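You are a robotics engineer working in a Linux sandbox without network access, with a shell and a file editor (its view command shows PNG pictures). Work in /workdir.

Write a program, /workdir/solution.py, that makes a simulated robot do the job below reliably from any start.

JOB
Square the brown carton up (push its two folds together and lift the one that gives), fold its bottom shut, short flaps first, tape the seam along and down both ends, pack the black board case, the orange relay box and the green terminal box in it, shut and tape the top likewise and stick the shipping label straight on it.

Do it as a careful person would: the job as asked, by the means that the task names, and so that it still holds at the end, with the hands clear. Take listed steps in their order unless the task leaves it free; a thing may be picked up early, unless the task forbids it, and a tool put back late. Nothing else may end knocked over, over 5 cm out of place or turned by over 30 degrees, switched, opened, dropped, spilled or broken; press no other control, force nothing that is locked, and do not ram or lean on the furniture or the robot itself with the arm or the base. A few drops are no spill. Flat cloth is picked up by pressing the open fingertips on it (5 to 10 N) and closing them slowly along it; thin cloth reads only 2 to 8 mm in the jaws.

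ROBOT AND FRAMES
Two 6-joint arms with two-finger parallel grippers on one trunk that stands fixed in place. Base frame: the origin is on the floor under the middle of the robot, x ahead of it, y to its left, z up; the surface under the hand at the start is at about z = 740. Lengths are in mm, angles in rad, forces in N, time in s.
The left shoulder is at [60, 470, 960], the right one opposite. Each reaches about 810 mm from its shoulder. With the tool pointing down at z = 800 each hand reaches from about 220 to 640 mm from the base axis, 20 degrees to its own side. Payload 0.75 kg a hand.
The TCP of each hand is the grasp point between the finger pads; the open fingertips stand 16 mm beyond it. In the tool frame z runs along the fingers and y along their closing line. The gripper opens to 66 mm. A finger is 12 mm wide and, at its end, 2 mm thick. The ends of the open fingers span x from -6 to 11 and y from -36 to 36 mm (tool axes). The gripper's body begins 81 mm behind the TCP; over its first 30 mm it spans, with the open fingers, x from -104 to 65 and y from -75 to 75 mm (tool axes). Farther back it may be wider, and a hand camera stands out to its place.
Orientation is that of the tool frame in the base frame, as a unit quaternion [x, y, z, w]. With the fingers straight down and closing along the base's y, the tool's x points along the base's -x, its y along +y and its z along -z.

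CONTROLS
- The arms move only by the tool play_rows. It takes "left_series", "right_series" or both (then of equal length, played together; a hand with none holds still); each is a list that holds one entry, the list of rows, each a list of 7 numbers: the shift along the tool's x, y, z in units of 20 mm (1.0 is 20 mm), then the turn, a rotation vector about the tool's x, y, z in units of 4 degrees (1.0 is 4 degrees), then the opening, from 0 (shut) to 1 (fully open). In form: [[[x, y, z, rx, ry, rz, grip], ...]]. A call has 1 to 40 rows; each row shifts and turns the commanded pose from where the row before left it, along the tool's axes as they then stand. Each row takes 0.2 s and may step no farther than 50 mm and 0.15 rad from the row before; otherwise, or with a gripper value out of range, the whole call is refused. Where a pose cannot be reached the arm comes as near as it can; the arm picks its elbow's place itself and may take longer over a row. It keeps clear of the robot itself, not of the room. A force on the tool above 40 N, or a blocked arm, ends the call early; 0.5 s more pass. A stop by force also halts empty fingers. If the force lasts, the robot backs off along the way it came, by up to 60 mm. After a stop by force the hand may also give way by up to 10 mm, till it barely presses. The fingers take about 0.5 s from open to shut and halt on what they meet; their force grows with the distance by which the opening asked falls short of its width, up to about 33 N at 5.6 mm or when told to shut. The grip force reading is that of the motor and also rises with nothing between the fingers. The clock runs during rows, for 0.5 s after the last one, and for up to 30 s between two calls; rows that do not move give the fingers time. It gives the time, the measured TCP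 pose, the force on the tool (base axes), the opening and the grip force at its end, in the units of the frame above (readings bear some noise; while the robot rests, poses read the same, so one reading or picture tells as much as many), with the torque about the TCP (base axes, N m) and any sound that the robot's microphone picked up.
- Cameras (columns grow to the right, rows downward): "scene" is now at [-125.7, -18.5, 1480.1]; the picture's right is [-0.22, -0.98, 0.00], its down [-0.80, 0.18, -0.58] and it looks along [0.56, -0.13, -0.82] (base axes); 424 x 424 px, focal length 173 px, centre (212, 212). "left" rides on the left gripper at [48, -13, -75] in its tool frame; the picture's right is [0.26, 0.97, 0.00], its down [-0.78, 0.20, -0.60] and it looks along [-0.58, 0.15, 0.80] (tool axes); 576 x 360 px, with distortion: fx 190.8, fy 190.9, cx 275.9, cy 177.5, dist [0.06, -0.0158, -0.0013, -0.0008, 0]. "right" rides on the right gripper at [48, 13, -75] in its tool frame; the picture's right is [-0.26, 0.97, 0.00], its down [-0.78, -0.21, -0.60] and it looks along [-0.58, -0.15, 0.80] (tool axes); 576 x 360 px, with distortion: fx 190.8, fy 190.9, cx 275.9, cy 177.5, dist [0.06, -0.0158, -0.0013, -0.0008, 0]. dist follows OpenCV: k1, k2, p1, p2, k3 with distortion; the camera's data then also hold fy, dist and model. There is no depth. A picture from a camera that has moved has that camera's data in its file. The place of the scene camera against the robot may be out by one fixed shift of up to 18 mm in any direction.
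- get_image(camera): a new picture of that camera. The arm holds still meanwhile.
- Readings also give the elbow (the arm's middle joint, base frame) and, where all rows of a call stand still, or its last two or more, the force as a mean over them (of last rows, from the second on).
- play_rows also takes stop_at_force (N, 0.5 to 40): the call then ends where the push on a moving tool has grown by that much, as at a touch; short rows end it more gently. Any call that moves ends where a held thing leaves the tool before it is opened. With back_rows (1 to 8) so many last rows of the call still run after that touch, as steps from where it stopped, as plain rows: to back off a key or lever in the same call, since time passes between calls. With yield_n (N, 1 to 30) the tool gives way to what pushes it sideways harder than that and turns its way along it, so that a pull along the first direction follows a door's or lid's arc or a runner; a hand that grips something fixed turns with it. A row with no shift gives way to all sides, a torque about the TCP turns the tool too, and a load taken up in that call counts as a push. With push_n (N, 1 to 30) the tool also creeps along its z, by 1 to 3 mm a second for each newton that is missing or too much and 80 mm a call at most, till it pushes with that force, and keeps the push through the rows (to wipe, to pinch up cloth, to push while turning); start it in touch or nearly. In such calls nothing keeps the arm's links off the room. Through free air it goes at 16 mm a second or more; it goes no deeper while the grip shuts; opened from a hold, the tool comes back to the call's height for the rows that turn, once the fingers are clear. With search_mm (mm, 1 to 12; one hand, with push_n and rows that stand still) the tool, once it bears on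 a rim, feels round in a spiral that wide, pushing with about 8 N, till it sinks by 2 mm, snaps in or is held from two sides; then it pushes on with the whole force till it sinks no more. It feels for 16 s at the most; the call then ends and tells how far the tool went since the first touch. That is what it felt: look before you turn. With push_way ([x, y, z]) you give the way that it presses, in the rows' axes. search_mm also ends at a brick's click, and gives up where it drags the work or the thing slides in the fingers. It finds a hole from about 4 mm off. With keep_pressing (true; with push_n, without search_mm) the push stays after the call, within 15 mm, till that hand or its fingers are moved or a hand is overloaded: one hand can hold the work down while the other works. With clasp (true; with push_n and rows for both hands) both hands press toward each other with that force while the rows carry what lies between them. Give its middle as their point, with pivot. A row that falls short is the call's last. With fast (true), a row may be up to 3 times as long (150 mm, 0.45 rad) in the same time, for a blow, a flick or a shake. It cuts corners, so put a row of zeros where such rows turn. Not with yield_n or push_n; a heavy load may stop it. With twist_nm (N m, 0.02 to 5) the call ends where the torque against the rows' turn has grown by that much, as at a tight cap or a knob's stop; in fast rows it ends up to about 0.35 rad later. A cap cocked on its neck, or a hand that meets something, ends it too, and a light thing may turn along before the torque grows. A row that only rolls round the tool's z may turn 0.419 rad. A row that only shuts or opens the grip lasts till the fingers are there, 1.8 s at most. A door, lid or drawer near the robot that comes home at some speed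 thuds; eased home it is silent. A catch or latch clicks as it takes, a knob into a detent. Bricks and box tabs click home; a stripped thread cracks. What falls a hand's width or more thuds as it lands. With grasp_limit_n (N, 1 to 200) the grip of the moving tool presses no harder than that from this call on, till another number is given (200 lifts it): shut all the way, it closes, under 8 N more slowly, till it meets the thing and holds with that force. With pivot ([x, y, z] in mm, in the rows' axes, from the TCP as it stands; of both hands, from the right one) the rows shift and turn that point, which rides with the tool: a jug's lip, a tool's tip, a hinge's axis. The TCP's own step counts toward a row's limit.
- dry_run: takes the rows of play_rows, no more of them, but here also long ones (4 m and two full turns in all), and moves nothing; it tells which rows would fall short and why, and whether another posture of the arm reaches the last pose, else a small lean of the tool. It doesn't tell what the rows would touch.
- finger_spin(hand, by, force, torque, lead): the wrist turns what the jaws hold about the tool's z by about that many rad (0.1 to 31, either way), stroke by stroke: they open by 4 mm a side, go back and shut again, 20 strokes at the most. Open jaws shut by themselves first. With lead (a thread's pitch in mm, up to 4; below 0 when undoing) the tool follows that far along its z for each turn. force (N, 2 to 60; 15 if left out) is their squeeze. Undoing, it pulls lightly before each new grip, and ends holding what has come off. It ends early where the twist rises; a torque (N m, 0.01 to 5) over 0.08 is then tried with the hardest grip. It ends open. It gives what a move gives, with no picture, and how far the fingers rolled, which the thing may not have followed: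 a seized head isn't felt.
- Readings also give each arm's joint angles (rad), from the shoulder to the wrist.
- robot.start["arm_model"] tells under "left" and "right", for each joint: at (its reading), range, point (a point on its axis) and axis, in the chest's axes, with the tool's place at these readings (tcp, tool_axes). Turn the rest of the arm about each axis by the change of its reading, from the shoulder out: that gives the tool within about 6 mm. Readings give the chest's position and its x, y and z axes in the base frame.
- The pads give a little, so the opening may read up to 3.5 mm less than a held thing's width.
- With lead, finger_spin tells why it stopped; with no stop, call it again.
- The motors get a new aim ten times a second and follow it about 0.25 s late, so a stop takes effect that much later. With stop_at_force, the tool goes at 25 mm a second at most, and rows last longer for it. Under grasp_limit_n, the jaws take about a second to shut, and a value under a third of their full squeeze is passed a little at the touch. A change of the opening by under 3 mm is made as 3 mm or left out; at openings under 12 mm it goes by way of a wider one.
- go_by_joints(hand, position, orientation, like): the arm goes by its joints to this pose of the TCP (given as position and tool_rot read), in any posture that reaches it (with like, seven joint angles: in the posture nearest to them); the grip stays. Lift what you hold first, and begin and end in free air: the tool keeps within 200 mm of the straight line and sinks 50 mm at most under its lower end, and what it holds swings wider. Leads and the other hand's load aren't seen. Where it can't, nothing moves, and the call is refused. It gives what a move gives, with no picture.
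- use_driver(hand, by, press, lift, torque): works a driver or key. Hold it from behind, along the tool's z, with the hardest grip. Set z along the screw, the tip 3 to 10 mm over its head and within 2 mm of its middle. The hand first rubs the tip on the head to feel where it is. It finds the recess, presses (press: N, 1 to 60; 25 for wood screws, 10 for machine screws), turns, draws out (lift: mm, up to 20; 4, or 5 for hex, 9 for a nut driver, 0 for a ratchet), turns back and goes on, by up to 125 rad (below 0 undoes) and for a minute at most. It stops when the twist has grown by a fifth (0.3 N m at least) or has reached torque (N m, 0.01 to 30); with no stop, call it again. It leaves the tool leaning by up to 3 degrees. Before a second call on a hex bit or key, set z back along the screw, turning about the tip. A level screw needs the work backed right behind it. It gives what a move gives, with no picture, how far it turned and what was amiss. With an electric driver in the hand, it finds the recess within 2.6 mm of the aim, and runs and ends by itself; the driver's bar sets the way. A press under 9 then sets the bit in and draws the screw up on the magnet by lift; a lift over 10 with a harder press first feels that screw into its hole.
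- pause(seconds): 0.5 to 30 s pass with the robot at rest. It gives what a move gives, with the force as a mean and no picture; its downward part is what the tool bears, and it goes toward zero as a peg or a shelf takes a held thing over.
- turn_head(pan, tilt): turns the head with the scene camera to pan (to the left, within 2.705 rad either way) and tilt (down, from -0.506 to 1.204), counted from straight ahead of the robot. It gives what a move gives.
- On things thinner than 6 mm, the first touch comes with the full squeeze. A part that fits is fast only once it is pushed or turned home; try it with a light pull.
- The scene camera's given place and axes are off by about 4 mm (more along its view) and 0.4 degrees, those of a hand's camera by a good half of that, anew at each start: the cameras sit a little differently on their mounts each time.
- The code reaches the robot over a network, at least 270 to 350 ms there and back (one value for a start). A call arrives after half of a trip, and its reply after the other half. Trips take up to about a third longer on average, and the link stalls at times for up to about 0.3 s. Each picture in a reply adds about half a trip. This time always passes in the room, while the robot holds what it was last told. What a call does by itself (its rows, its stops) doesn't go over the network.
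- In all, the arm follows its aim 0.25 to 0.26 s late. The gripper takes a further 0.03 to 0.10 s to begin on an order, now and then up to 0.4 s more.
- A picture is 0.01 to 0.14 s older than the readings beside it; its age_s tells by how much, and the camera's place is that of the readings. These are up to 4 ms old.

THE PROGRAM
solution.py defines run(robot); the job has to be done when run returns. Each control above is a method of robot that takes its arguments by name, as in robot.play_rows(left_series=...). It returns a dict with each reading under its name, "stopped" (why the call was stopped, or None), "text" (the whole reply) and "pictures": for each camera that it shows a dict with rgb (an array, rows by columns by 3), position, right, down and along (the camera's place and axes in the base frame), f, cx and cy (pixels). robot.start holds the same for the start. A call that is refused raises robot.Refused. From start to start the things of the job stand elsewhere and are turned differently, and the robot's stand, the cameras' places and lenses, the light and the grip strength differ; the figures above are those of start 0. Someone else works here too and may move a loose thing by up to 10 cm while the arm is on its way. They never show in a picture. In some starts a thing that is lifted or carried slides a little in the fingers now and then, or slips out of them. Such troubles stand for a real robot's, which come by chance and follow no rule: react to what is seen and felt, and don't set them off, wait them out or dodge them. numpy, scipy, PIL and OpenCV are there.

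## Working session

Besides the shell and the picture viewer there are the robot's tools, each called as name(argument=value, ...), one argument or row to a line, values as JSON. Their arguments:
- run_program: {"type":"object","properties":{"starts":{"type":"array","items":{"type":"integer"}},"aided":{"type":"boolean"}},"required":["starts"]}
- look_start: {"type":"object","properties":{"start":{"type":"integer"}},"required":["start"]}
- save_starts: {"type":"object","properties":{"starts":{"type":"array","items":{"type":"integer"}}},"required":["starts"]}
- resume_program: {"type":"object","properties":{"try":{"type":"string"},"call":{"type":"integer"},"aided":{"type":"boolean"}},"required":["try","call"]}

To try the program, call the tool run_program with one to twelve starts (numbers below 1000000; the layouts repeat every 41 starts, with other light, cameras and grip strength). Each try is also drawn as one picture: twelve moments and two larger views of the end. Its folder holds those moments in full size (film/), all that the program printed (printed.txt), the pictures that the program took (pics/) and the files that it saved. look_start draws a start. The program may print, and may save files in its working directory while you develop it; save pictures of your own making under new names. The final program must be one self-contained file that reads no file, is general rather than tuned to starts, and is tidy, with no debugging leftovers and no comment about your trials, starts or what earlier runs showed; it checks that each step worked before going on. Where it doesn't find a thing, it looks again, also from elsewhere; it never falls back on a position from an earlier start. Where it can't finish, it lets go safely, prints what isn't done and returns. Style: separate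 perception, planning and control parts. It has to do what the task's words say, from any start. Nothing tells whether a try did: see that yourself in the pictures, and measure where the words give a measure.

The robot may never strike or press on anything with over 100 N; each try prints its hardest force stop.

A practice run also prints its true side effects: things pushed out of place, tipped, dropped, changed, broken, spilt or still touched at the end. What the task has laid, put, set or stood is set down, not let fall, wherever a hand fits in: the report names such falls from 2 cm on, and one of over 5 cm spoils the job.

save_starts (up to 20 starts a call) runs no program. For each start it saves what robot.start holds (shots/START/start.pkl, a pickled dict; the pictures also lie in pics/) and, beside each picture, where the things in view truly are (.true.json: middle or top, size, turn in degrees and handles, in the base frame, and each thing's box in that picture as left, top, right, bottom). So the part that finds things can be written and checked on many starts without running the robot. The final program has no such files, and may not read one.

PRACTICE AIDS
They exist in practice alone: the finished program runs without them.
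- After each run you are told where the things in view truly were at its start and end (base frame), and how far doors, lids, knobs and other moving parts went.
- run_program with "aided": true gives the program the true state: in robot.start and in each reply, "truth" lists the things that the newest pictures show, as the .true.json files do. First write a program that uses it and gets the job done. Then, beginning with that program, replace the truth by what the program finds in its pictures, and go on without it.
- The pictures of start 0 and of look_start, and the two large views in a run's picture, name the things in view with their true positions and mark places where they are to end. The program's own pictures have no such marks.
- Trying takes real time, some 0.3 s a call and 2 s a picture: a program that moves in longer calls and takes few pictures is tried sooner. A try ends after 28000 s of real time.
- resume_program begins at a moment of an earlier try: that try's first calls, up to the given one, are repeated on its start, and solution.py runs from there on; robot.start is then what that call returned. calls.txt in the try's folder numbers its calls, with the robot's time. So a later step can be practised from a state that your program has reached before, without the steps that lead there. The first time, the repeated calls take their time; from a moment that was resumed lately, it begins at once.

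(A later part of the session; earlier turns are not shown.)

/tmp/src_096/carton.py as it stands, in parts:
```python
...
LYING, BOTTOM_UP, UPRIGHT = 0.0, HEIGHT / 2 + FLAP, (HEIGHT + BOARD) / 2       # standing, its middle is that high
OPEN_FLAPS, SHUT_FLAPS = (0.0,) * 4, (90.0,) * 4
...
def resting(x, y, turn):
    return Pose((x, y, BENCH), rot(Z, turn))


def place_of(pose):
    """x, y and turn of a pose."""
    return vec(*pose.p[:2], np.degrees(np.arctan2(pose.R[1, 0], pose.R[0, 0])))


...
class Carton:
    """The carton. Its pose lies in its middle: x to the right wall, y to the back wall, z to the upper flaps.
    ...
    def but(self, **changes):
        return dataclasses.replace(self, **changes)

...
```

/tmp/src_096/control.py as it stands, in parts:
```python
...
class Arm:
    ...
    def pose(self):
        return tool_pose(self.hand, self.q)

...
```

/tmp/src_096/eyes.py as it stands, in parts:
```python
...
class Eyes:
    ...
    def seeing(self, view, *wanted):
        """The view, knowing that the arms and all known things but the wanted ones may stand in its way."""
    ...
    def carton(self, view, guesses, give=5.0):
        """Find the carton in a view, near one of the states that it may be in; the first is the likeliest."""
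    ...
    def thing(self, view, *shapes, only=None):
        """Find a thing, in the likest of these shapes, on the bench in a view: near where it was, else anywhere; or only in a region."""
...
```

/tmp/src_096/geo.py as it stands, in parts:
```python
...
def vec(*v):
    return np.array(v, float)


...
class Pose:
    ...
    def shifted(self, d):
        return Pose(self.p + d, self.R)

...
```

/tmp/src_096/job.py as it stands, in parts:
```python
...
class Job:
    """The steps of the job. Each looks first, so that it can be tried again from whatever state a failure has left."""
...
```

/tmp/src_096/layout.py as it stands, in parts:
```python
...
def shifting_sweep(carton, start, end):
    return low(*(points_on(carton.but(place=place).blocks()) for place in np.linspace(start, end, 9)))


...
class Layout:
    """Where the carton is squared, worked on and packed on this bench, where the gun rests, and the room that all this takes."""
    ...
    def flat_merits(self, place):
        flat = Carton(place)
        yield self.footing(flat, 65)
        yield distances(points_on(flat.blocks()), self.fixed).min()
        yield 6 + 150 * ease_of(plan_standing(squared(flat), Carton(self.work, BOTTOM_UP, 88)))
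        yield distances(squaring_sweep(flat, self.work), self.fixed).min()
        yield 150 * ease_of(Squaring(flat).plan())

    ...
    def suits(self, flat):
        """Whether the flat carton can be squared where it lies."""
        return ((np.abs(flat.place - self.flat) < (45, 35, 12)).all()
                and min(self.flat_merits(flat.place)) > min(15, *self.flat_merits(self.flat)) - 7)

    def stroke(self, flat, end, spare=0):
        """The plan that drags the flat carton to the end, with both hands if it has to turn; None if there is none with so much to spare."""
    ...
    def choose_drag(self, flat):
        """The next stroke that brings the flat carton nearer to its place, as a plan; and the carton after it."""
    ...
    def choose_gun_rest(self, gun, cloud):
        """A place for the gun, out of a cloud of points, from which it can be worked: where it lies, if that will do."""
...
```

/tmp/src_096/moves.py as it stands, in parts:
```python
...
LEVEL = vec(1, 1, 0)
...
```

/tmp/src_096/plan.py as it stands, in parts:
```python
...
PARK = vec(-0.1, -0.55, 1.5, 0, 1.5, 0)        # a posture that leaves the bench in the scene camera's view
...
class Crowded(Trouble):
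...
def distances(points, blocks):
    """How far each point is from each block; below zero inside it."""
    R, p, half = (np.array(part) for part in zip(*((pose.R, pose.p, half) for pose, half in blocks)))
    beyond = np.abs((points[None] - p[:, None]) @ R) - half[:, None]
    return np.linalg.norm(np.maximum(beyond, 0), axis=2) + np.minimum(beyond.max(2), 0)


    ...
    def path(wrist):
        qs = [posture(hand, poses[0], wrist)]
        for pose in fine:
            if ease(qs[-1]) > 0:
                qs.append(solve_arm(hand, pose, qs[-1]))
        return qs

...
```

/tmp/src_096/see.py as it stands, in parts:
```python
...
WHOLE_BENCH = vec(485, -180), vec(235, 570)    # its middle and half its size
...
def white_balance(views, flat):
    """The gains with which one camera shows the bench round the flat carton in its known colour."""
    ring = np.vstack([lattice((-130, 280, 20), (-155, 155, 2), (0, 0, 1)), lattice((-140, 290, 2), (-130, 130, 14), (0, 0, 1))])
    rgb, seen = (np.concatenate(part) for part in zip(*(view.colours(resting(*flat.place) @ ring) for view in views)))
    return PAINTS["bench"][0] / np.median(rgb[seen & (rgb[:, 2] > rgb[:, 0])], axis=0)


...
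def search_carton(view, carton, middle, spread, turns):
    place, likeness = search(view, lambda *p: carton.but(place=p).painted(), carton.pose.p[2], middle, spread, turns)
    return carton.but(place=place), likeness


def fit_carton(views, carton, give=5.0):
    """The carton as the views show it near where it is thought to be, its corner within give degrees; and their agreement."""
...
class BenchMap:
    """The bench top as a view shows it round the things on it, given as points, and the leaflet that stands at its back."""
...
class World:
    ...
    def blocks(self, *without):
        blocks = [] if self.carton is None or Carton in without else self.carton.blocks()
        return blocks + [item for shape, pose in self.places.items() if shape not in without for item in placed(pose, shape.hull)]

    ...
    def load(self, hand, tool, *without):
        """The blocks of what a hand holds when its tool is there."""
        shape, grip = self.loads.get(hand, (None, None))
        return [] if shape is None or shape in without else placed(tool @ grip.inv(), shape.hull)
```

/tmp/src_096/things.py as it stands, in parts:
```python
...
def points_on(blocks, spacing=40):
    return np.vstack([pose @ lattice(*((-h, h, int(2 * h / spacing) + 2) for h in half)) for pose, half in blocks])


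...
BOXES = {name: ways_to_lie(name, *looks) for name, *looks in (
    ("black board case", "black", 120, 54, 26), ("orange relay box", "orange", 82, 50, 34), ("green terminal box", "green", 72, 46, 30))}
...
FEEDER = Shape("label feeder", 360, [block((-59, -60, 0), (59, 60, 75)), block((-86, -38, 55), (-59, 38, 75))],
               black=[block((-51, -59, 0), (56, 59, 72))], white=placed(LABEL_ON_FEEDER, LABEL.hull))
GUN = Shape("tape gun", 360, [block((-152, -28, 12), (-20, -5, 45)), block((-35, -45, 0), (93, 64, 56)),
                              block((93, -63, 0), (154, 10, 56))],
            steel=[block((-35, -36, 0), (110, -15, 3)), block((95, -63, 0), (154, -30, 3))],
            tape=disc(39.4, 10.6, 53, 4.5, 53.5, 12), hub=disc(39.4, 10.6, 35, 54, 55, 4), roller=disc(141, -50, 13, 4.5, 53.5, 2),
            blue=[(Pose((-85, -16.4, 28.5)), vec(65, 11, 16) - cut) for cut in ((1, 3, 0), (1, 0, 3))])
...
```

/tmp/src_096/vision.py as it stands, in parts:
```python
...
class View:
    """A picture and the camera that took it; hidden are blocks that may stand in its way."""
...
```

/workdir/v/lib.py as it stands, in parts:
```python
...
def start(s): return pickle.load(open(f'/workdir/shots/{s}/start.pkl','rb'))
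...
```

View /workdir/v/a.png

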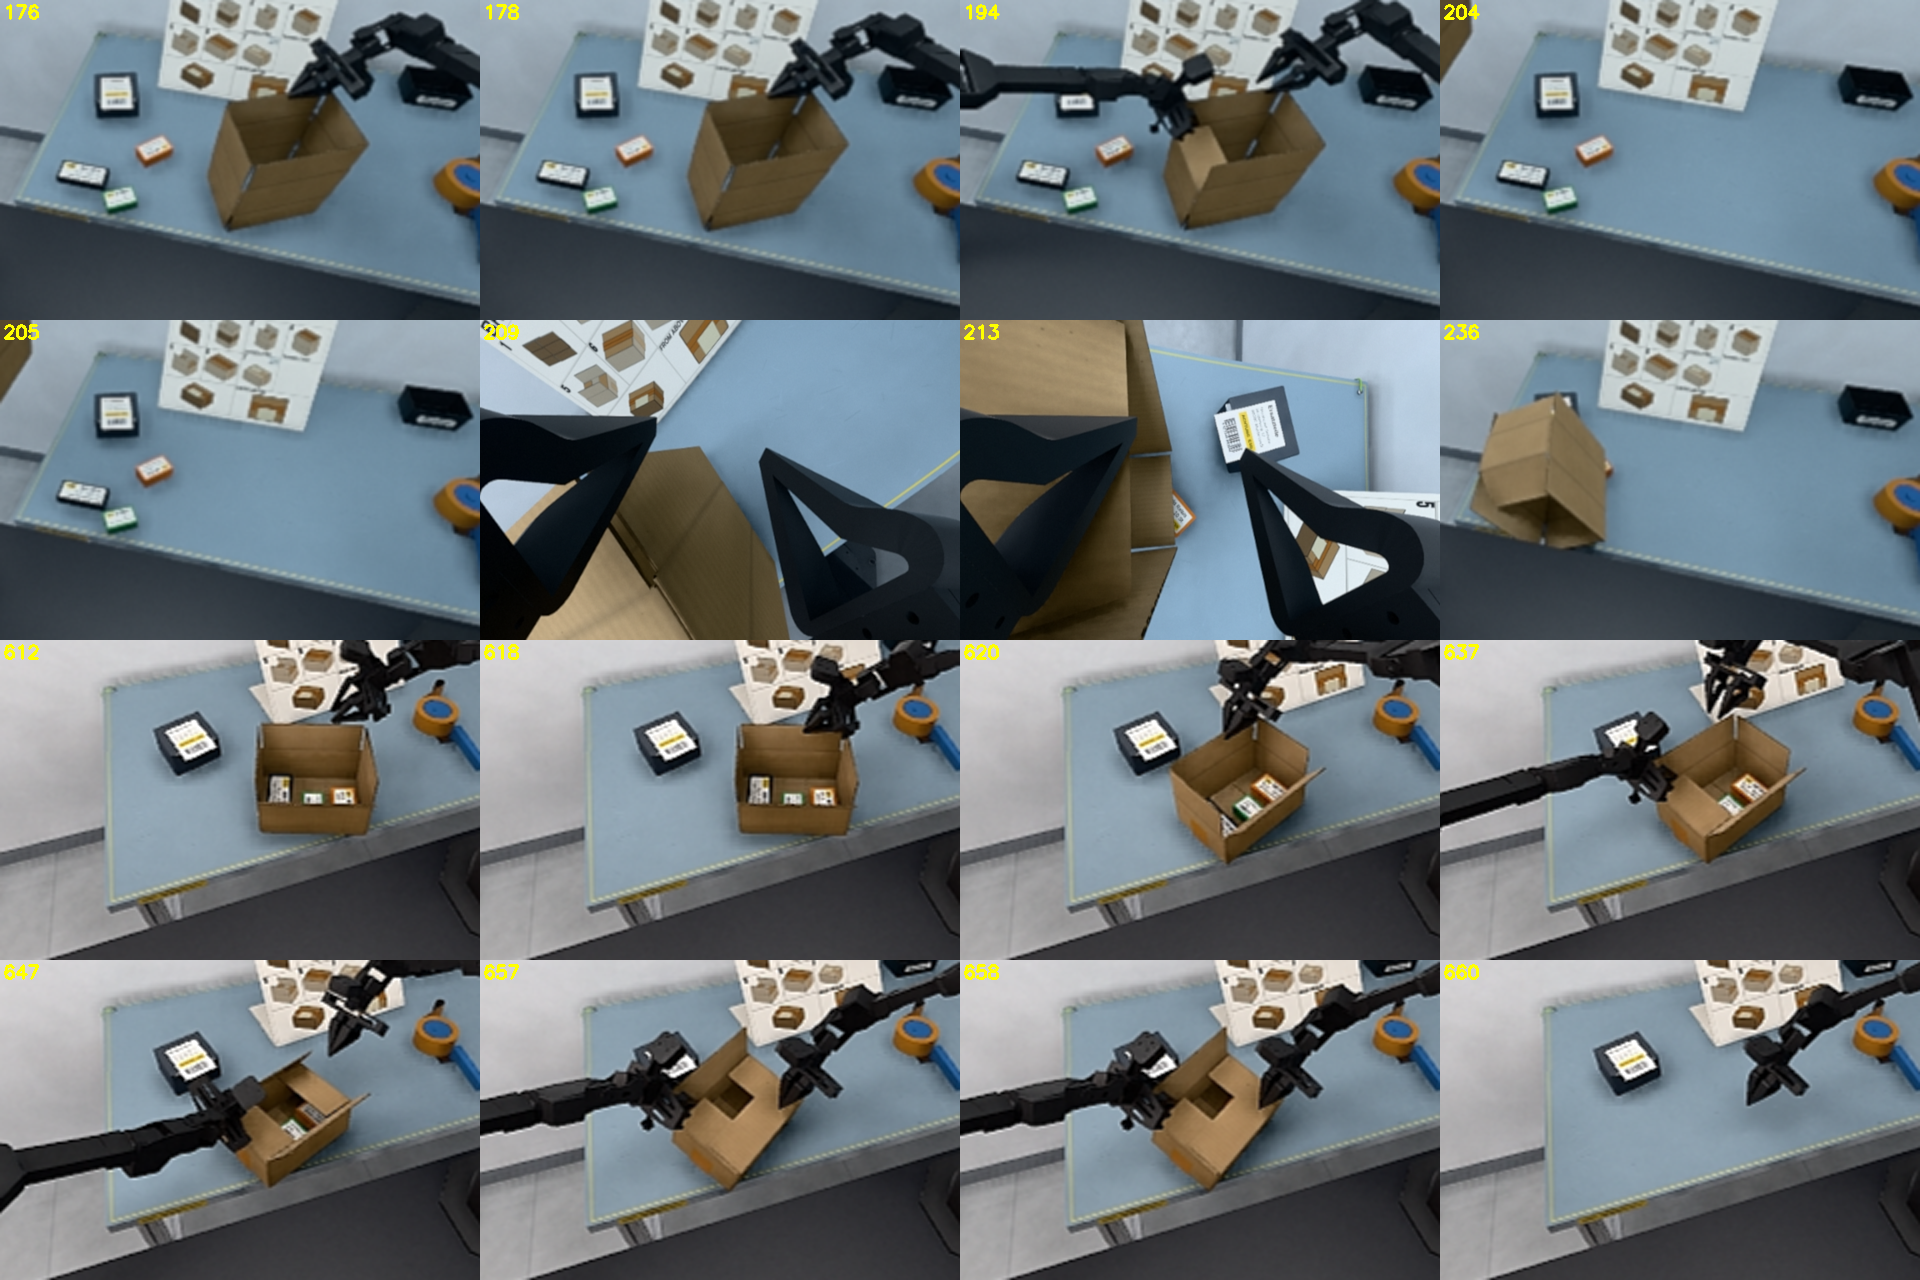

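View /workdir/v/b.png

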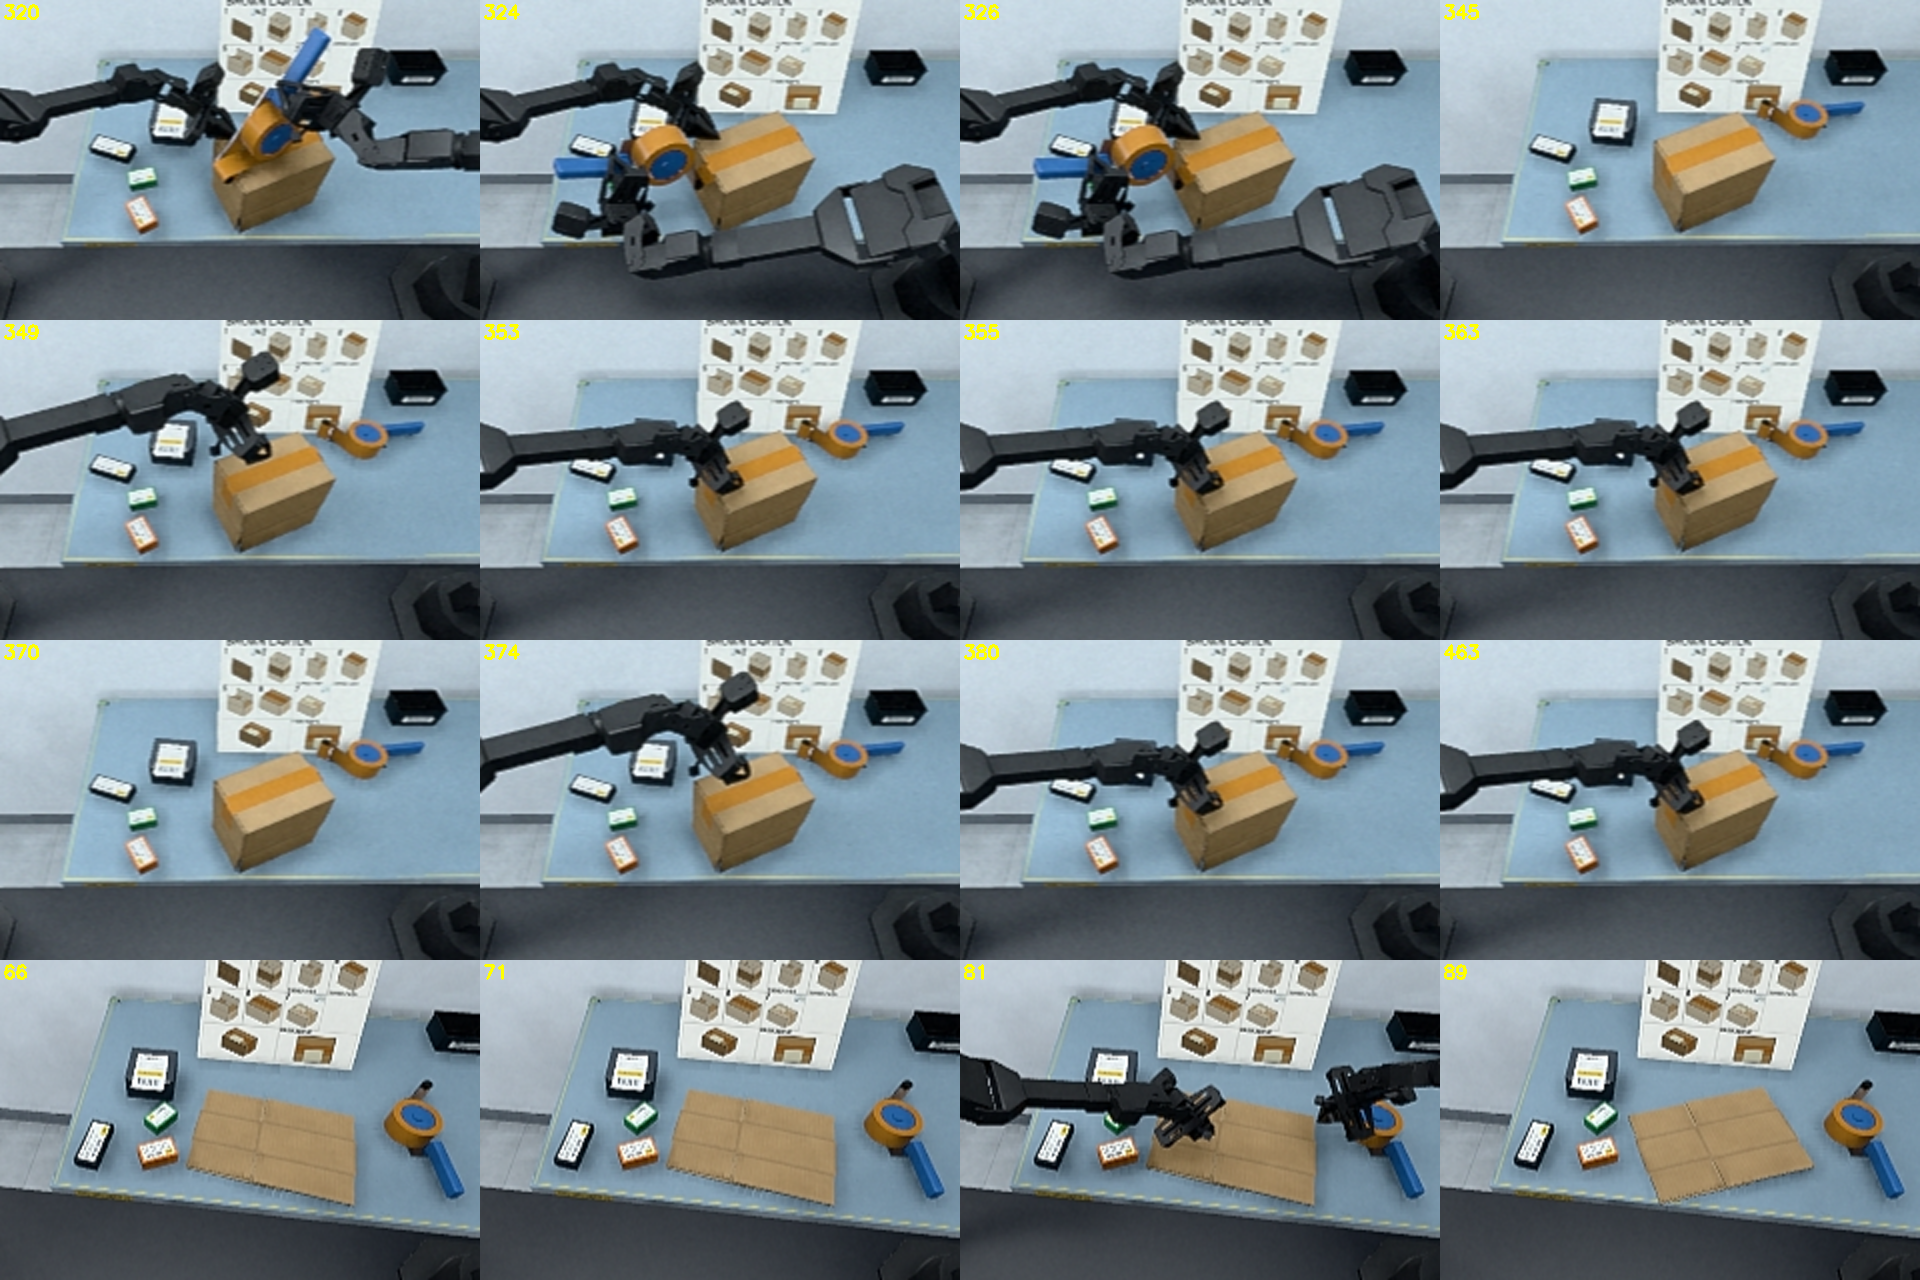

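```bash
cd /workdir && sed -n 1,44p src/hands.py | cut -c1-175; sed -n 60,100p src/hands.py | cut -c1-175; sed -n '/^def on_flap/,/^def plan_gun_grasp/p' src/moves.py | cut -c1-175 | head -120; sed -n 150,185p runs/096_start513/calls.txt | awk '{printf "%s:%s:%s ", $1,$2,substr($4,1,4)}'
```

```text
# ---------------------------------------------------------------- control: moving through the room
LOW_THINGS = block((200, -1500, 600), (1100, 600, BENCH + 60))          # what may lie on the bench unseen
FAR_THINGS = block((600, -1500, 600), (1100, 600, BENCH + 270))         # and stand at its back


class Hands:
    """Takes the arms through plans, and through free air to where those begin."""

    def __init__(self, rig, world):
        self.rig, self.world, self.arms = rig, world, rig.arms

    def obstacles(self, hand):
        other = self.arms["left" if hand == "right" else "right"]
        return (FURNITURE + [LOW_THINGS, self.world.map.leaflet if self.world.map else FAR_THINGS] + self.world.blocks()
                + arm_blocks(other.hand, other.goal, other.gap) + self.world.load(other.hand, other.target))

    def travel(self, hand, q, margin=25, rest=0):
        arm, blocks = self.arms[hand], self.obstacles(hand)
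        skin = np.vstack([hand_points(arm.gap)] + [points_on([item]) for item in self.world.load(hand, Pose())])
        if arm.goal[4] * q[4] < 0:
            self.rig.swing(hand, find_route(hand, arm.goal, hub(arm.goal), skin, blocks, margin))
            self.rig.jump(hand, hub(q))
        self.rig.swing(hand, find_route(hand, arm.goal, q, skin, blocks, margin), rest)

    def park(self, *hands):
        for arm in map(self.arms.get, hands):
            if not np.allclose(arm.goal, PARK, atol=0.1):
                self.travel(arm.hand, PARK, 40)
            if not arm.exact:
                self.rig.jump(arm.hand, PARK + 0.05 * np.eye(6)[4])

    def approach(self, plan):
        """Bring the hands to where a plan begins, in postures that last through it."""
        hands = [hand for hand in HANDS if course(plan[:1], hand)]
        for hand in hands:
            path, room = follow_plan(hand, plan, self.arms[hand].goal[4] * (hand in self.world.loads))
            opening = course(plan, hand)[0][1]
            if room <= 0:
                raise Trouble(f"the {hand} arm cannot reach all the way")
            if hand not in self.world.loads and opening != self.arms[hand].opening:
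                self.rig.move(**{hand: opening})
            self.travel(hand, path[0])
        self.rig.settle(*hands)


    def back_off(self, hand, mm=60):
        """Stop pushing, open the fingers a little if they hold something, and draw the hand back."""
        arm = self.arms[hand]
        if arm.gap > arm.opening + 1:
            self.rig.move(**{hand: (arm.gap + 27, NO_PUSH)}, rest=1)
        self.world.loads.pop(hand, None)
        ways = ([arm.pose.backed(15 * share), arm.pose.backed(mm * share).shifted(mm * (1 - share) * Z)] for share in (1, 0.5, 0))
        way, _ = choose(ways, lambda way: joint_room(solve_arm(hand, way[-1], arm.goal)), 0.02)
        self.rig.move(**{hand: [(way[0], NO_PUSH), way[1]]}, pace=10)
def on_flap(carton, side, fold, out, along, R, share=0.8, outside=1):
    """Fingertips on an upper flap, `out` from its crease, and the push that bends the crease that far."""
    flap = carton.flap(side, fold)
    pressing = outside * flap.R[:, 2]
    moment = share * (350 if side in (LEFT, RIGHT) else 520) * np.clip(outside * fold / 12, 0, 1)
    return fingertips(flap @ vec(along, out, -outside * BOARD / 2), R, pressing), moment / out * pressing


def from_end(carton, side, lean):
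    outward = -carton.wall(side).R[:, 2]
    return axes(leaning(outward, lean), x=outward)


SHORT_FOLDS = (((0, 62, 1), (12, 62, 1), (30, 62, 1)), ((45, 60, 0.8), (60, 58, 0.8)), ((80, 52, 0.7), (97, 49, 0.6)))


def pulled_square(held):
    """The standing carton once its back flap has been drawn sideways and out; else the left flap would jam."""
    place = place_of(held.pose @ Pose(-WIDTH / 2 * np.cos(np.radians(held.angle)) * X))
    return held.but(place=place, angle=90, upper=(0, 0, -7 if held.stance == UPRIGHT else min(held.upper[BACK], 0), 0))


def plan_straddling(held, holder):
    """The right hand, at holder on the back flap, pulls the carton square; the left one pinches that flap to feel where it is."""
    carton = pulled_square(held)
    before, flap = (state.flap(BACK, state.upper[BACK]) for state in (held, carton))
    tool = fingertips(flap @ vec(-70, FLAP - 15, 0), from_end(carton, LEFT, 48))
    return [dict(left=(tool.shifted(35 * Z), 34)), dict(right=(flap @ before.inv() @ holder, -4 * Z), pace=4, turn=3),
            dict(left=tool, pace=8), dict(left=0, rest=2, holds=BOARD)]


def plan_left_flap(carton, miss=0.0):
    """The left hand, astride the back flap, which it has felt to be miss farther back, folds the left flap in and takes the hold over.

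    It pushes close to the back wall, as a push farther from it would shear a carton with an open bottom."""
    def at(fold, out, share):
        return on_flap(carton, LEFT, fold, out, (WIDTH + BOARD) / 2 + miss, from_end(carton, LEFT, 48), share)

    ready, ways = at(-24, 62, 0)[0], [[at(*fold) for fold in folds] for folds in SHORT_FOLDS]
    above = ready.shifted(42 * Z)
    return ([dict(left=40 if carton.stance == UPRIGHT else 27, rest=1),
             dict(left=[above.shifted(55 * carton.pose.R[:, 0]), above, ready], pace=10)]
            + [dict(left=way, right=against(way, 4), pace=8, within=20) for way in ways]
            + [dict(left=at(88.5, 51, 0.35), pace=8), dict(left=0, rest=2, holds=BOARD), dict(right=(30, NO_PUSH), rest=1)])


def sprung(carton):
    """The carton as its upper flaps spring back when the hands leave them."""
    front, right, back, left = carton.upper
    short = 88 if front > 40 else 45
    return carton.but(upper=(min(front, 48), min(right, short), 48 if back > 42 else min(back, 10), min(left, short)))


def leaned_flap(carton, tool, fold):
    """Where a tool that pinches the upright back flap is when that has been folded so far."""
    return carton.flap(BACK, fold) @ carton.flap(BACK, 0).inv() @ tool


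def plan_right_flap(carton, holder):
    """The right hand folds the right flap in; the left one, at holder, leans the back flap over both short ones."""
    def at(fold, out, share):
        return on_flap(carton, RIGHT, fold, out, np.interp(fold, (20, 70), (-15, 10)), from_end(carton, RIGHT, 45), share)

    ways = [[at(*fold) for fold in folds] for folds in SHORT_FOLDS]
    return ([dict(right=(at(-22, 62, 0)[0], 0))] + [dict(right=way, left=against(way, 7), pace=8, within=24) for way in ways]
            + [dict(left=[(leaned_flap(carton, holder, fold), -7 * Z) for fold in (10, 20, 30, 38)], turn=3),
               dict(right=(ways[-1][-1][0].backed(90), NO_PUSH), pace=12)])


def plan_front_flap(carton, holder):
    """The right hand folds the front flap down and keeps it there; the left one makes way, then lets go of the back flap."""
    outward, rightward = -carton.wall(FRONT).R[:, 2], carton.pose.R[:, 0]

    def stage(*folds):
        way = []
        for fold, out, lean, share in folds:
            z = slanting((outward, lean), (rightward, 40))
            way.append(on_flap(carton, FRONT, fold, out, -35, axes(z, y=np.cross(z, rightward)), share))
        return dict(right=way, left=against(way, 7), pace=8)

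    ready, upright = stage((-20, 62, 25, 0))["right"][0][0], [leaned_flap(carton, holder, fold) for fold in (-10, -20, -32)]
    splay = SPLAYED * (carton.stance == UPRIGHT)
    return [dict(right=(ready.shifted(splay * (0.2 * Z - 1.3 * outward)), 0)), dict(right=ready, pace=8),
            stage((0, 62, 25, 1), (12, 62, 25, 1), (30, 62, 25, 1), (42, 60, 22, 0.8)), dict(left=upright, turn=3),
            stage((60, 58, 18, 0.8), (75, 55, 12, 0.8), (90, 52, 8, 0.8)),
            dict(right=-15 * Z, left=NO_PUSH), dict(left=26, rest=1), dict(left=upright[-1].backed(80), pace=12)]


def astride_seam(carton, fold):
    """The open left hand with one fingertip on the back flap; when that is down, the other is on the front flap."""
    flap, out = carton.flap(BACK, fold), np.interp(fold, (20, 45, 70, 90), (60, 55, 48, 42.6))
    R = from_end(carton, LEFT, 45)
    return (Pose(flap @ vec(-55, out, -BOARD / 2) - 34 * carton.pose.R[:, 1] - R @ vec(8, 0, 16), R),
            416 / out * np.clip((fold - 15) / 25, 0, 1) * flap.R[:, 2])


def plan_back_flap(carton):
    """The left hand folds the back flap down and holds both long flaps."""
    ready = astride_seam(carton, min(5, carton.upper[BACK] - 10))[0]
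    ways = [[astride_seam(carton, fold) for fold in folds] for folds in ((20, 35, 50), (65, 80, 90))]
    return ([dict(left=(ready.shifted(40 * Z), OPEN)), dict(left=ready, pace=10, within=9), dict(left=ready, settle=1.5)]
            + [dict(left=way, right=against(way, 15, 0.5), pace=8) for way in ways] + [dict(left=-22 * Z, right=-5 * Z)])


def plan_holding(carton):
    """The left hand presses both long flaps down, which have been folded before."""
    tool = astride_seam(carton, 90)[0]
    return [dict(left=(tool.shifted(85 * Z), OPEN)), dict(left=(tool.shifted(25 * Z), -12 * Z), pace=6),
            dict(left=(tool, -22 * Z), pace=6)]


def plan_steadying(carton, spot, heading, lean, force):
    """The shut left hand presses on a spot of the shut carton's top."""
    R = axes(leaning(carton.pose.R @ rot(Z, heading) @ -X, lean), x=-Z)
    tool = fingertips(carton.top @ vec(*spot, 0), R, -Z)
    return [dict(left=(tool.shifted(30 * Z), 0)), dict(left=tool, pace=6), dict(left=-force * Z)]


def gun_raised(gun, roll, pitch=0, yaw=0):
    """The gun rolled up on the edge of its side plate, then raised and swung about its nose."""
150:357.5:get_ 151:358.3:get_ 152:358.9:get_ 153:360.4:play 154:365.0:play 155:367.0:play 156:369.2:play 157:370.8:play 158:372.2:play 159:376.4:play 160:379.4:play 161:381.6:play 162:383.9:play 163:385.3:play 164:386.9:play 165:388.7:play 166:391.1:play 167:391.4:get_ 168:392.9:play 169:395.1:play 170:397.8:play 171:399.4:play 172:402.0:play 173:407.2:play 174:408.3:go_b 175:414.4:play 176:414.6:get_ 177:416.4:get_ 178:419.3:play 179:428.4:play 180:430.6:play 181:430.9:get_ 182:434.6:play 183:442.4:play 184:442.7:get_ 185:449.2:play 
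```

```bash
cd /workdir && grep -n "def plan_gun_grasp" -A 42 src/moves.py | cut -c1-175; sed -n 126,200p src/layout.py | cut -c1-175; sed -n '/def carry(self/,/def turn_over/p' src/job.py | cut -c1-175
```

```text
278:def plan_gun_grasp(gun, roll, grip=GUN_GRIP):
279-    tool = gun @ grip
280-    tool = tool.turned(rot(gun.R[:, 0], roll), tool.p).shifted(0.3 * max(roll - 6, 0) * Z)
281-    return [dict(right=(tool.backed(70), 42)), dict(right=tool.backed(8), pace=10, settle=1.5), dict(right=tool, pace=5),
282-            dict(right=0, rest=3, holds=22)]
283-
284-
285-def plan_gun_sliding(gun, goal):
286-    grasp = plan_gun_grasp(gun, 0, GUN_GRIP @ Pose(R=rot(Z, 180)))
287-    end = goal @ gun.inv() @ grasp[2]["right"]
288-    return grasp + [dict(right=(end, 2 * Z), pace=8, turn=2, holds=22), dict(right=(42, NO_PUSH), rest=2),
289-                    dict(right=end.backed(70), pace=12)]
290-
291-
292-def gun_over(roller, way, pitch):
293-    """The gun on edge with its roller at that point, going that way; its nose points back (0), down (90) or ahead (180)."""
294-    nose = leaning(way, 90 - pitch)
295-    R = np.column_stack([nose, np.cross(np.cross(Z, way), nose), np.cross(Z, way)])
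296-    return Pose(roller - R @ ROLLER, R)
297-
298-
299-def roller_at(carton, grip, s, z, pitch, push=(0, 0), lead=0, swerve=0):
300-    """The waypoint for the roller s along the seam, leftward, and z above it.
301-
302-    The gun gives in the fingers: lead makes up for that along the seam, and swerve steers the roller toward the back."""
303-    way = rot(Z, swerve * (90 - pitch) / 70) @ -carton.pose.R[:, 0]
304-    tool = gun_over(carton.top @ vec(-s, swerve, z), way, pitch) @ grip
305-    return tool.turned(rot(np.cross(Z, way), -lead), tool.p), GUN_WEIGHT + push[0] * way + push[1] * Z
306-
307-
308-def plan_gun_lifting(gun, carton):
309-    """The gun would pivot in the fingers by its weight; so its nose stays on the bench till it stands on edge and hangs steeply."""
310-    raising = [gun_raised(gun, *angles) @ GUN_GRIP for angles in ((20,), (45,), (60,), (68, 12, -20), (78, 28, -40))]
311-    carrying = [roller_at(carton, GUN_GRIP, *point) for point in ((-220, 10, 100), (-150, 60, 95))]
312-    return [dict(right=[(tool, 3 * Z) for tool in raising], turn=4),
313-            dict(right=[(raising[-1].shifted(40 * Z), GUN_WEIGHT)] + carrying, holds=22)]
314-
315-
316-def plan_gun_laying(gun, carton, roll):
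317-    """The way back from above the carton, to lay the gun down at its place."""
318-    raising, carrying = (stage["right"][::-1] for stage in plan_gun_lifting(gun, carton))
319-    tool = gun @ GUN_GRIP
320-    tool = tool.turned(rot(gun.R[:, 0], roll), tool.p).shifted(0.7 * roll * Z)
class Layout:
    """Where the carton is squared, worked on and packed on this bench, where the gun rests, and the room that all this takes."""

    def __init__(self, world):
        self.world = world
        self.fixed = placed(world.places[FEEDER], FEEDER.hull) + [world.map.leaflet]
        self.caution = 0.0                         # how much wider a berth to give things, as a hand has met one
        narrow = np.clip(ROOM_FOR_BOXES + FLAT_SPOT[1] - world.map.left, 0, 60)
        self.work, _ = choose(around(WORK_SPOT, (-40, 40, 9), (-30, 20, 6), (-6, 6, 3), -narrow / 3 * Y), self.work_merits, 15)
        self.flat, _ = choose(around(FLAT_SPOT, (-45, 45, 7), (-80, 20, 6), (-8, 8, 5), -narrow * Y), self.flat_merits, 15)
        self.pack, _ = choose(around(PACK_SPOT, (-20, 50, 8), (0, 0, 1), (0, 0, 1)), self.pack_merits, 15)
        upright = Carton(self.work, UPRIGHT, 90)
        self.taken = low(squaring_sweep(Carton(self.flat), self.work), turning_sweep(Carton(self.work, BOTTOM_UP, 90, SHUT_FLAPS)),
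                         shifting_sweep(upright, self.work, self.pack))

    def beside(self, *things):
        """The blocks of all other things."""
        return [(pose, half + self.caution) for pose, half in self.world.blocks(*things) + self.fixed]

    def footing(self, carton, overhang):
        """15 for a carton that overhangs the bench by that much, and more for less."""
        base = points_on(carton.blocks())
        return 15 + overhang + self.world.map.free(base[base[:, 2] < BENCH + 10]).min()

    def work_merits(self, place):
        bottom_up, shut = Carton(place, BOTTOM_UP, 90, SHUT_FLAPS), Carton(place, UPRIGHT, 90, SHUT_FLAPS)
        yield self.footing(shut, 35)
        yield from (14 + 200 * ease_of(plan_folding(carton)) for carton in (bottom_up, shut))
        for carton in (bottom_up, shut):
            yield from (5 + 50 * ease_of(plan) for plan in (plan_back_flap(carton), plan_steadying(carton, *BESIDE_GUN)))
        yield from map(np.add, self.turning_merits(bottom_up), (0, 14, -8))
        yield distances(low(sweep(plan_taping(shut), GUN_POINTS)), self.fixed).min()

    def turning_merits(self, carton):
        plan = plan_turning(carton, turned_over(carton))
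        yield 200 * ease_of(plan)
        yield distances(sweep(plan), FURNITURE[1:]).min() - 4
        yield distances(turning_sweep(carton), self.fixed).min() + 8

    def label_merits(self, carton):
        yield choose_label_turn(self.world.places[FEEDER], carton)[1]
        yield 200 * ease_of(plan_steadying(carton, *BESIDE_LABEL) + plan_label_pressing(label_goal(carton)))

    def flat_merits(self, place):
        flat = Carton(place)
        yield self.footing(flat, 65)
        yield distances(points_on(flat.blocks()), self.fixed).min()
        yield 6 + 150 * ease_of(plan_standing(squared(flat), Carton(self.work, BOTTOM_UP, 88)))
        yield distances(squaring_sweep(flat, self.work), self.fixed).min()
        yield 150 * ease_of(Squaring(flat).plan())

    def pack_merits(self, place):
        carton = Carton(place, UPRIGHT, 90)
        yield self.footing(carton, 25)
        yield distances(shifting_sweep(carton, self.work, place), self.fixed).min()

    def suits(self, flat):
        """Whether the flat carton can be squared where it lies."""
        return ((np.abs(flat.place - self.flat) < (45, 35, 12)).all()
                and min(self.flat_merits(flat.place)) > min(15, *self.flat_merits(self.flat)) - 7)

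    def stroke(self, flat, end, spare=0):
        """The plan that drags the flat carton to the end, with both hands if it has to turn; None if there is none with so much to spare."""
        boxes, turned = self.world.blocks(Carton, GUN), flat.pose.gap(end.pose)[1] > 1

        def holds(hand):
            for spot in lattice((-90, 240, 7), (-95, 95, 5), (7, 7, 1)):
                plan = plan_dragging(hand, spot, flat.place, end.place)
                ends = np.array([resting(*carton.place) @ spot for carton in (flat, end)])
                path, room = follow_plan(hand, plan)
                if room > 0.06 + spare / 300 and min(q[2] for q in path) > 0.8 and self.world.map.free(ends).min() > 15 + spare:
                    cloud = sweep(plan)
                    if distances(cloud, self.fixed).min() > 8 + spare:
                        yield plan, ends, 150 * (distances(cloud, boxes).min() < 12) + 600 * max(0, 0.15 - room, 1 - path[0][2])

    def carry(self, place):
        """Carry the shut carton to a place."""
        self.hands.park(*HANDS)
        self.hands.perform(self.aim_at_carton(lambda carton: plan_carrying(carton, carton.but(place=place))))
        self.hands.park(*HANDS)
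        self.find_carton(self.world.carton.but(place=place), self.world.carton)

    def carry_for(self, merits):
        """Carry the shut carton to a place with these merits, unless it stands at one."""
        place = self.layout.choose_place(self.world.carton, merits)
        if place is not self.world.carton.place:
            self.carry(place)

    def hold_shut(self):
        if not self.world.carton.pose.near(self.world.carton.but(place=self.layout.work).pose, 30, 8):
            self.carry(self.layout.work)
        self.hands.perform(self.aim_at_carton(plan_holding))
        self.check_shut()

    def gap_covered(self):
        """Whether the front flap is seen to cover the gap between the short ones."""
        gap = self.world.carton.top @ lattice((-16, 24, 5), (-55, -35, 3), (0, 0, 1))
        return not self.eyes.share("scene", gap, "lit card", Carton) < 0.5

    def check_shut(self):
        if abs(self.left.miss[2]) > 15 or not self.gap_covered():
            raise Trouble("the flaps do not lie flat")

    def tape(self):
        """Tape the seam, and again while the tape shows gaps."""
        for _ in range(3):
            self.lay_strips()
            cover = self.tape_cover()
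            if cover > 0.9:
                return
        if cover < 0.6:
            raise Trouble("the tape does not cover the seam and both ends")
        self.undone.append(f"close the gaps in the tape on its {'top' if self.world.carton.stance == UPRIGHT else 'bottom'}")

    def lay_strips(self):
        if not self.left.push.any():
            self.find_flaps()
            self.hold_shut()
        self.persist(self.take_gun, "right", tries=3)
        self.find_carton(self.world.carton.but(upper=SHUT_FLAPS), give=2)
        for way, legs in tape_strokes():
            if way:
                self.rise = self.swerve = 0.0
                self.roll([way])
            else:
                self.hands.back_off("left", 75)
                self.hands.run(plan_steadying(self.find_carton(give=2), *BESIDE_GUN))
            if legs:
                self.make_stroke(legs, afresh=bool(way))
        self.hands.back_off("left", 75)
        self.lay_gun_down()

    def roll(self, legs):
        """Take the roller through some legs. Where it presses on the top, the soft arm tells how high that is."""
        for leg in legs:
            grip = self.world.loads["right"][1]
            self.hands.perform(plan_rolling(self.world.carton, grip, [leg], self.rise, self.swerve, -self.left.push[2]))
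            if self.right.push[2] < -4:
                self.rise = np.clip(self.rise + 0.7 * self.right.miss[2], -9, 4)
                self.steer()

    def steer(self):
        """The roller tends to run off toward the front, and lays no tape beside the seam; so aim a little to the back of that."""
        drift = self.eyes.drift()
        self.swerve = max(self.swerve, 5) if np.isnan(drift) else np.clip(self.swerve + 0.6 * (3 - drift), -8, 20)

    def make_stroke(self, legs, afresh):
        """Make a stroke with the gun, afresh or without setting it down anew; and again if no tape is heard to come off the roll."""
        for _ in range(3):
            if afresh:
                self.eyes.gun_grip()
                carton = self.world.carton
                if not (self.eyes.carton(self.rig.look("scene"), [carton], 2) and self.world.carton.pose.near(carton.pose, 25, 8)):
                    raise Trouble("the carton has slipped away")
                self.roll([legs[0][:1]])
                self.rig.settle("right")
            self.rig.heard = ""
            self.roll(legs if afresh else legs[2:])
            if "rip" in self.rig.heard:
                return
            self.roll([legs[0][:1]])
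            afresh = True
        raise Trouble("the tape does not take")

    def tape_cover(self):
        """The least share that the tape is seen to cover of the seam and of either end."""
        carton = self.find_carton(give=2)
        seam, *ends = tape_spots(carton)
        shares = [1.0, self.eyes.share("scene", seam, "tape", Carton)]
        for hand, spots in zip(HANDS, ends):
            if self.hands.point_camera(hand, spots, carton.top @ vec(240 * SENSE[hand], 0, 40)):
                shares.append(self.eyes.share(hand, spots, "tape", Carton))
        return np.nanmin(shares)

    def turn_over(self):
```

```bash
cd /workdir && cat > v/off.py <<'EOF'
import sys; sys.path.insert(0,'/workdir/v')
from lib import *
import json
def pic(run,n):
    f=glob.glob('runs/%s/pics/%03d_scene.png'%(run,n))[0]; p=json.load(open(f[:-4]+'.json')); p['rgb']=cv2.imread(f)[:,:,::-1]; return p
def build(run,n0,s0,shift=(0,0,0)):
    job=Job(types.SimpleNamespace(start=start(s0),Refused=RuntimeError))
    for a in job.rig.arms.values(): a.q=PARK.copy()
    p=pic(run,n0); v=View(p); c,l=search_carton(v,Carton(np.zeros(3)),*WHOLE_BENCH,np.arange(-180,0,8.0)); g=white_balance([v],c)
    look=lambda n:View(pic(run,n),gain=g)
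    v=look(n0); c,_=fit_carton([v],c); job.world.carton=c
    for sh in [FEEDER,GUN]+[s[0] for s in reversed(BOXES.values())]: ok=job.eyes.thing(v,sh); print(sh.name,ok and np.round(place_of(job.world.places[sh])))
    job.world.map=BenchMap(job.eyes.seeing(v),points_on(job.world.blocks(Carton))); m=job.world.map
    print('carton',c.place.round(),{k:(np.round(x) if np.isscalar(x) else x) for k,x in vars(m).items() if np.isscalar(x)},m.leaflet[0].p.round(),m.leaflet[1].round(),np.round(place_of(m.leaflet[0])))
    job.layout=L=Layout(job.world); print('layout',L.flat,L.work,L.pack)
    return job,look
if __name__=='__main__':
    s0=sorted(glob.glob('shots/*/start.pkl'))[0].split('/')[1]
    if sys.argv[1]=='518':
        job,look=build('096_start518',66,s0); L=job.layout
        flat,_=fit_carton([look(89)],job.world.carton.but(place=vec(388,-135,-69)),8); job.world.carton=flat; print(flat.place,L.suits(flat),np.round(list(L.flat_merits(flat.place))),np.round(list(L.flat_merits(L.flat))))
        home=Carton(L.flat).pose.p; end=flat.but(place=place_of(resting(*flat.place).shifted(LEVEL*(home-flat.pose.p)))); print('end',end.place,L.suits(end),np.round(list(L.flat_merits(end.place))))
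        print([distances(shifting_sweep(flat,flat.place,c.place),L.fixed).min() for c in (flat,end)],bool(L.stroke(flat,end)))
        try: print(L.choose_drag(flat)[1].place)
        except Trouble as t: print(t)
    else:
        job,look=build('096_start520',68,s0); job.eyes.thing(look(345),GUN); print('gun',np.round(place_of(job.world.places[GUN])))
        job.world.carton=Carton(job.layout.work,BOTTOM_UP,90,SHUT_FLAPS)
        print('goal',place_of(job.layout.choose_gun_rest(job.world.places[GUN],job.layout.taken)))
EOF
(timeout 60 python3 v/off.py 518 > /tmp/o1 2>&1 &  timeout 60 python3 v/off.py 520 > /tmp/o2 2>&1; wait); cat /tmp/o1 /tmp/o2 | cut -c1-250; grep -n "class BenchMap" -A 36 src/see.py | cut -c1-170; grep -n "def choose_gun_roll" -A 10 src/layout.py | cut -c1-170; grep -n "def ease_of" -A 6 src/*.py | cut -c1-170;  grep -n "^def choose" -A 18 src/*.py | cut -c1-150 | head -22; python3 -c "
import cv2,numpy as np
a=[cv2.resize(cv2.imread('v/517.png')[320:640,480*i:480*i+480][20:250,120:420],None,fx=2,fy=2) for i in (0,1)]; cv2.imwrite('v/a.png',np.hstack(a))"
```

```text
Traceback (most recent call last):
  File "/workdir/v/off.py", line 20, in <module>
    job,look=build('096_start518',66,s0); L=job.layout
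             ~~~~~^^^^^^^^^^^^^^^^^^^^^^
  File "/workdir/v/off.py", line 8, in build
    for a in job.rig.arms.values(): a.q=PARK.copy()
                                    ^^^
AttributeError: property 'q' of 'Arm' object has no setter
Traceback (most recent call last):
  File "/workdir/v/off.py", line 27, in <module>
    job,look=build('096_start520',68,s0); job.eyes.thing(look(345),GUN); print('gun',np.round(place_of(job.world.places[GUN])))
             ~~~~~^^^^^^^^^^^^^^^^^^^^^^
  File "/workdir/v/off.py", line 8, in build
    for a in job.rig.arms.values(): a.q=PARK.copy()
                                    ^^^
AttributeError: property 'q' of 'Arm' object has no setter
129:class BenchMap:
130-    """The bench top as a view shows it round the things on it, given as points, and the leaflet that stands at its back."""
131-    LOW, HIGH, CELL = vec(100, -1000), vec(900, 550), 5.0
132-
133-    def __init__(self, view, things):
134-        rgb, places = view.from_above(BENCH, self.LOW, self.HIGH, self.CELL)
135-        value = rgb.sum(2) + 1
136-        tint = (rgb[..., 2] - rgb[..., 0]) / value
137-        covered = rays_hit([(pose, half + 14) for pose, half in view.hidden], view.pose.p, places.reshape(-1, 3)).reshape(tint.shape)
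138-        x, y = places[..., 0], places[..., 1]
139-        middle = ~covered & (np.abs(x - 450) < 130) & (np.abs(y + 250) < 420) & (tint > 0.03)
140-        bare = (np.abs(tint - np.median(tint[middle])) < 0.042) & (value > 0.5 * np.median(value[middle]))
141-        other = cv2.morphologyEx(np.uint8(~bare & ~covered), cv2.MORPH_OPEN, np.ones((9, 15))) > 0
142-        back = other & (x > 520) & (y > -480) & (y < 60)
143-        foot = x[back].min() if back.any() else self.HIGH[0]
144-        side = y[back & (x < foot + 70)].max() if back.any() else 0
145-        self.leaflet = Pose((foot, side - 230, BENCH), rot(Y, 27)) @ Pose((100, 0, 120)), vec(100, 230, 180)
146-        _, patches = cv2.connectedComponents(cv2.morphologyEx(np.uint8(bare & ~covered), cv2.MORPH_OPEN, np.ones((5, 5))))
147-        top = places[np.isin(patches, patches[middle & (patches > 0)])]
148-        self.near, self.left = np.percentile(top[:, 0], 0.5) - 5, max(top[:, 1].max() + 5, things[:, 1].max() - 10)
149-
150-    def free(self, points):
151-        """How far each point lies within the bench's near and left edges."""
152-        return np.minimum(points[:, 0] - self.near, self.left - points[:, 1])
153-
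154-
155-class World:
156-    """What is known of the bench: the carton, the things that rest on it and the things in the hands."""
157-
158-    def __init__(self):
159-        self.carton, self.map = None, None
160-        self.places = {}                       # a shape's pose
161-        self.loads = {}                        # for a hand: a shape and the tool's pose on it
162-
163-    def blocks(self, *without):
164-        blocks = [] if self.carton is None or Carton in without else self.carton.blocks()
165-        return blocks + [item for shape, pose in self.places.items() if shape not in without for item in placed(pose, shape.hull)]
73:def choose_gun_roll(gun, carton):
74-    """How far the hand has to lean to take the gun, so that its wrist lasts through the taping; and the arm's ease then."""
75-    return choose((6, 9, 12, 15), lambda roll: ease_of(plan_gun_grasp(gun, roll) + plan_gun_lifting(gun, carton)), 0.1)
76-
77-
78-def choose_label_turn(feeder, carton):
79-    """From how far to the left the hand had best take the label; and its room then."""
80-    def merit(turn):
81-        taking = plan_label_taking(feeder, turn)
82-        path, room = follow_plan("left", taking + plan_label_laying(label_goal(carton), turn))
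83-        yield 200 * room
src/plan.py:221:def ease_of(plan):
src/plan.py-222-    return min(follow_plan(hand, plan)[1] for hand in HANDS if course(plan, hand))
src/plan.py-223-
src/plan.py-224-
src/plan.py-225-def sweep(plan, load=np.zeros((0, 3))):
src/plan.py-226-    """The points that the hands pass in a plan, with a load in the right one."""
src/plan.py-227-    cloud = []
src/layout.py:64:def choose_pinch(carton, goal, wanted):
src/layout.py-65-    """How to take the back flap to bring the standing carton to the goal: as wanted, if the arm can."""
src/layout.py-66-    def merit(pinch):
src/layout.py-67-        plan = plan_pinching(carton, *pinch)
src/layout.py-68-        return ease_of(plan + plan_shifting(carton, plan[1]["right"], goal))
src/layout.py-69-
src/layout.py-70-    return choose([wanted, *itertools.product((25, 70, -30), (45, 25, 8, -25), (1, -1))], merit, 0.03)[0]
src/layout.py-71-
src/layout.py-72-
src/layout.py:73:def choose_gun_roll(gun, carton):
src/layout.py-74-    """How far the hand has to lean to take the gun, so that its wrist lasts through the taping; and the arm's ease then."""
src/layout.py-75-    return choose((6, 9, 12, 15), lambda roll: ease_of(plan_gun_grasp(gun, roll) + plan_gun_lifting(gun, carton)), 0.1)
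src/layout.py-76-
src/layout.py-77-
src/layout.py:78:def choose_label_turn(feeder, carton):
src/layout.py-79-    """From how far to the left the hand had best take the label; and its room then."""
src/layout.py-80-    def merit(turn):
src/layout.py-81-        taking = plan_label_taking(feeder, turn)
src/layout.py-82-        path, room = follow_plan("left", taking + plan_label_laying(label_goal(carton), turn))
src/layout.py-83-        yield 200 * room
src/layout.py-84-        if room > 0:
src/layout.py-85-            yield clearances("left", path[0], hand_points(24), carton.blocks()).min()
```

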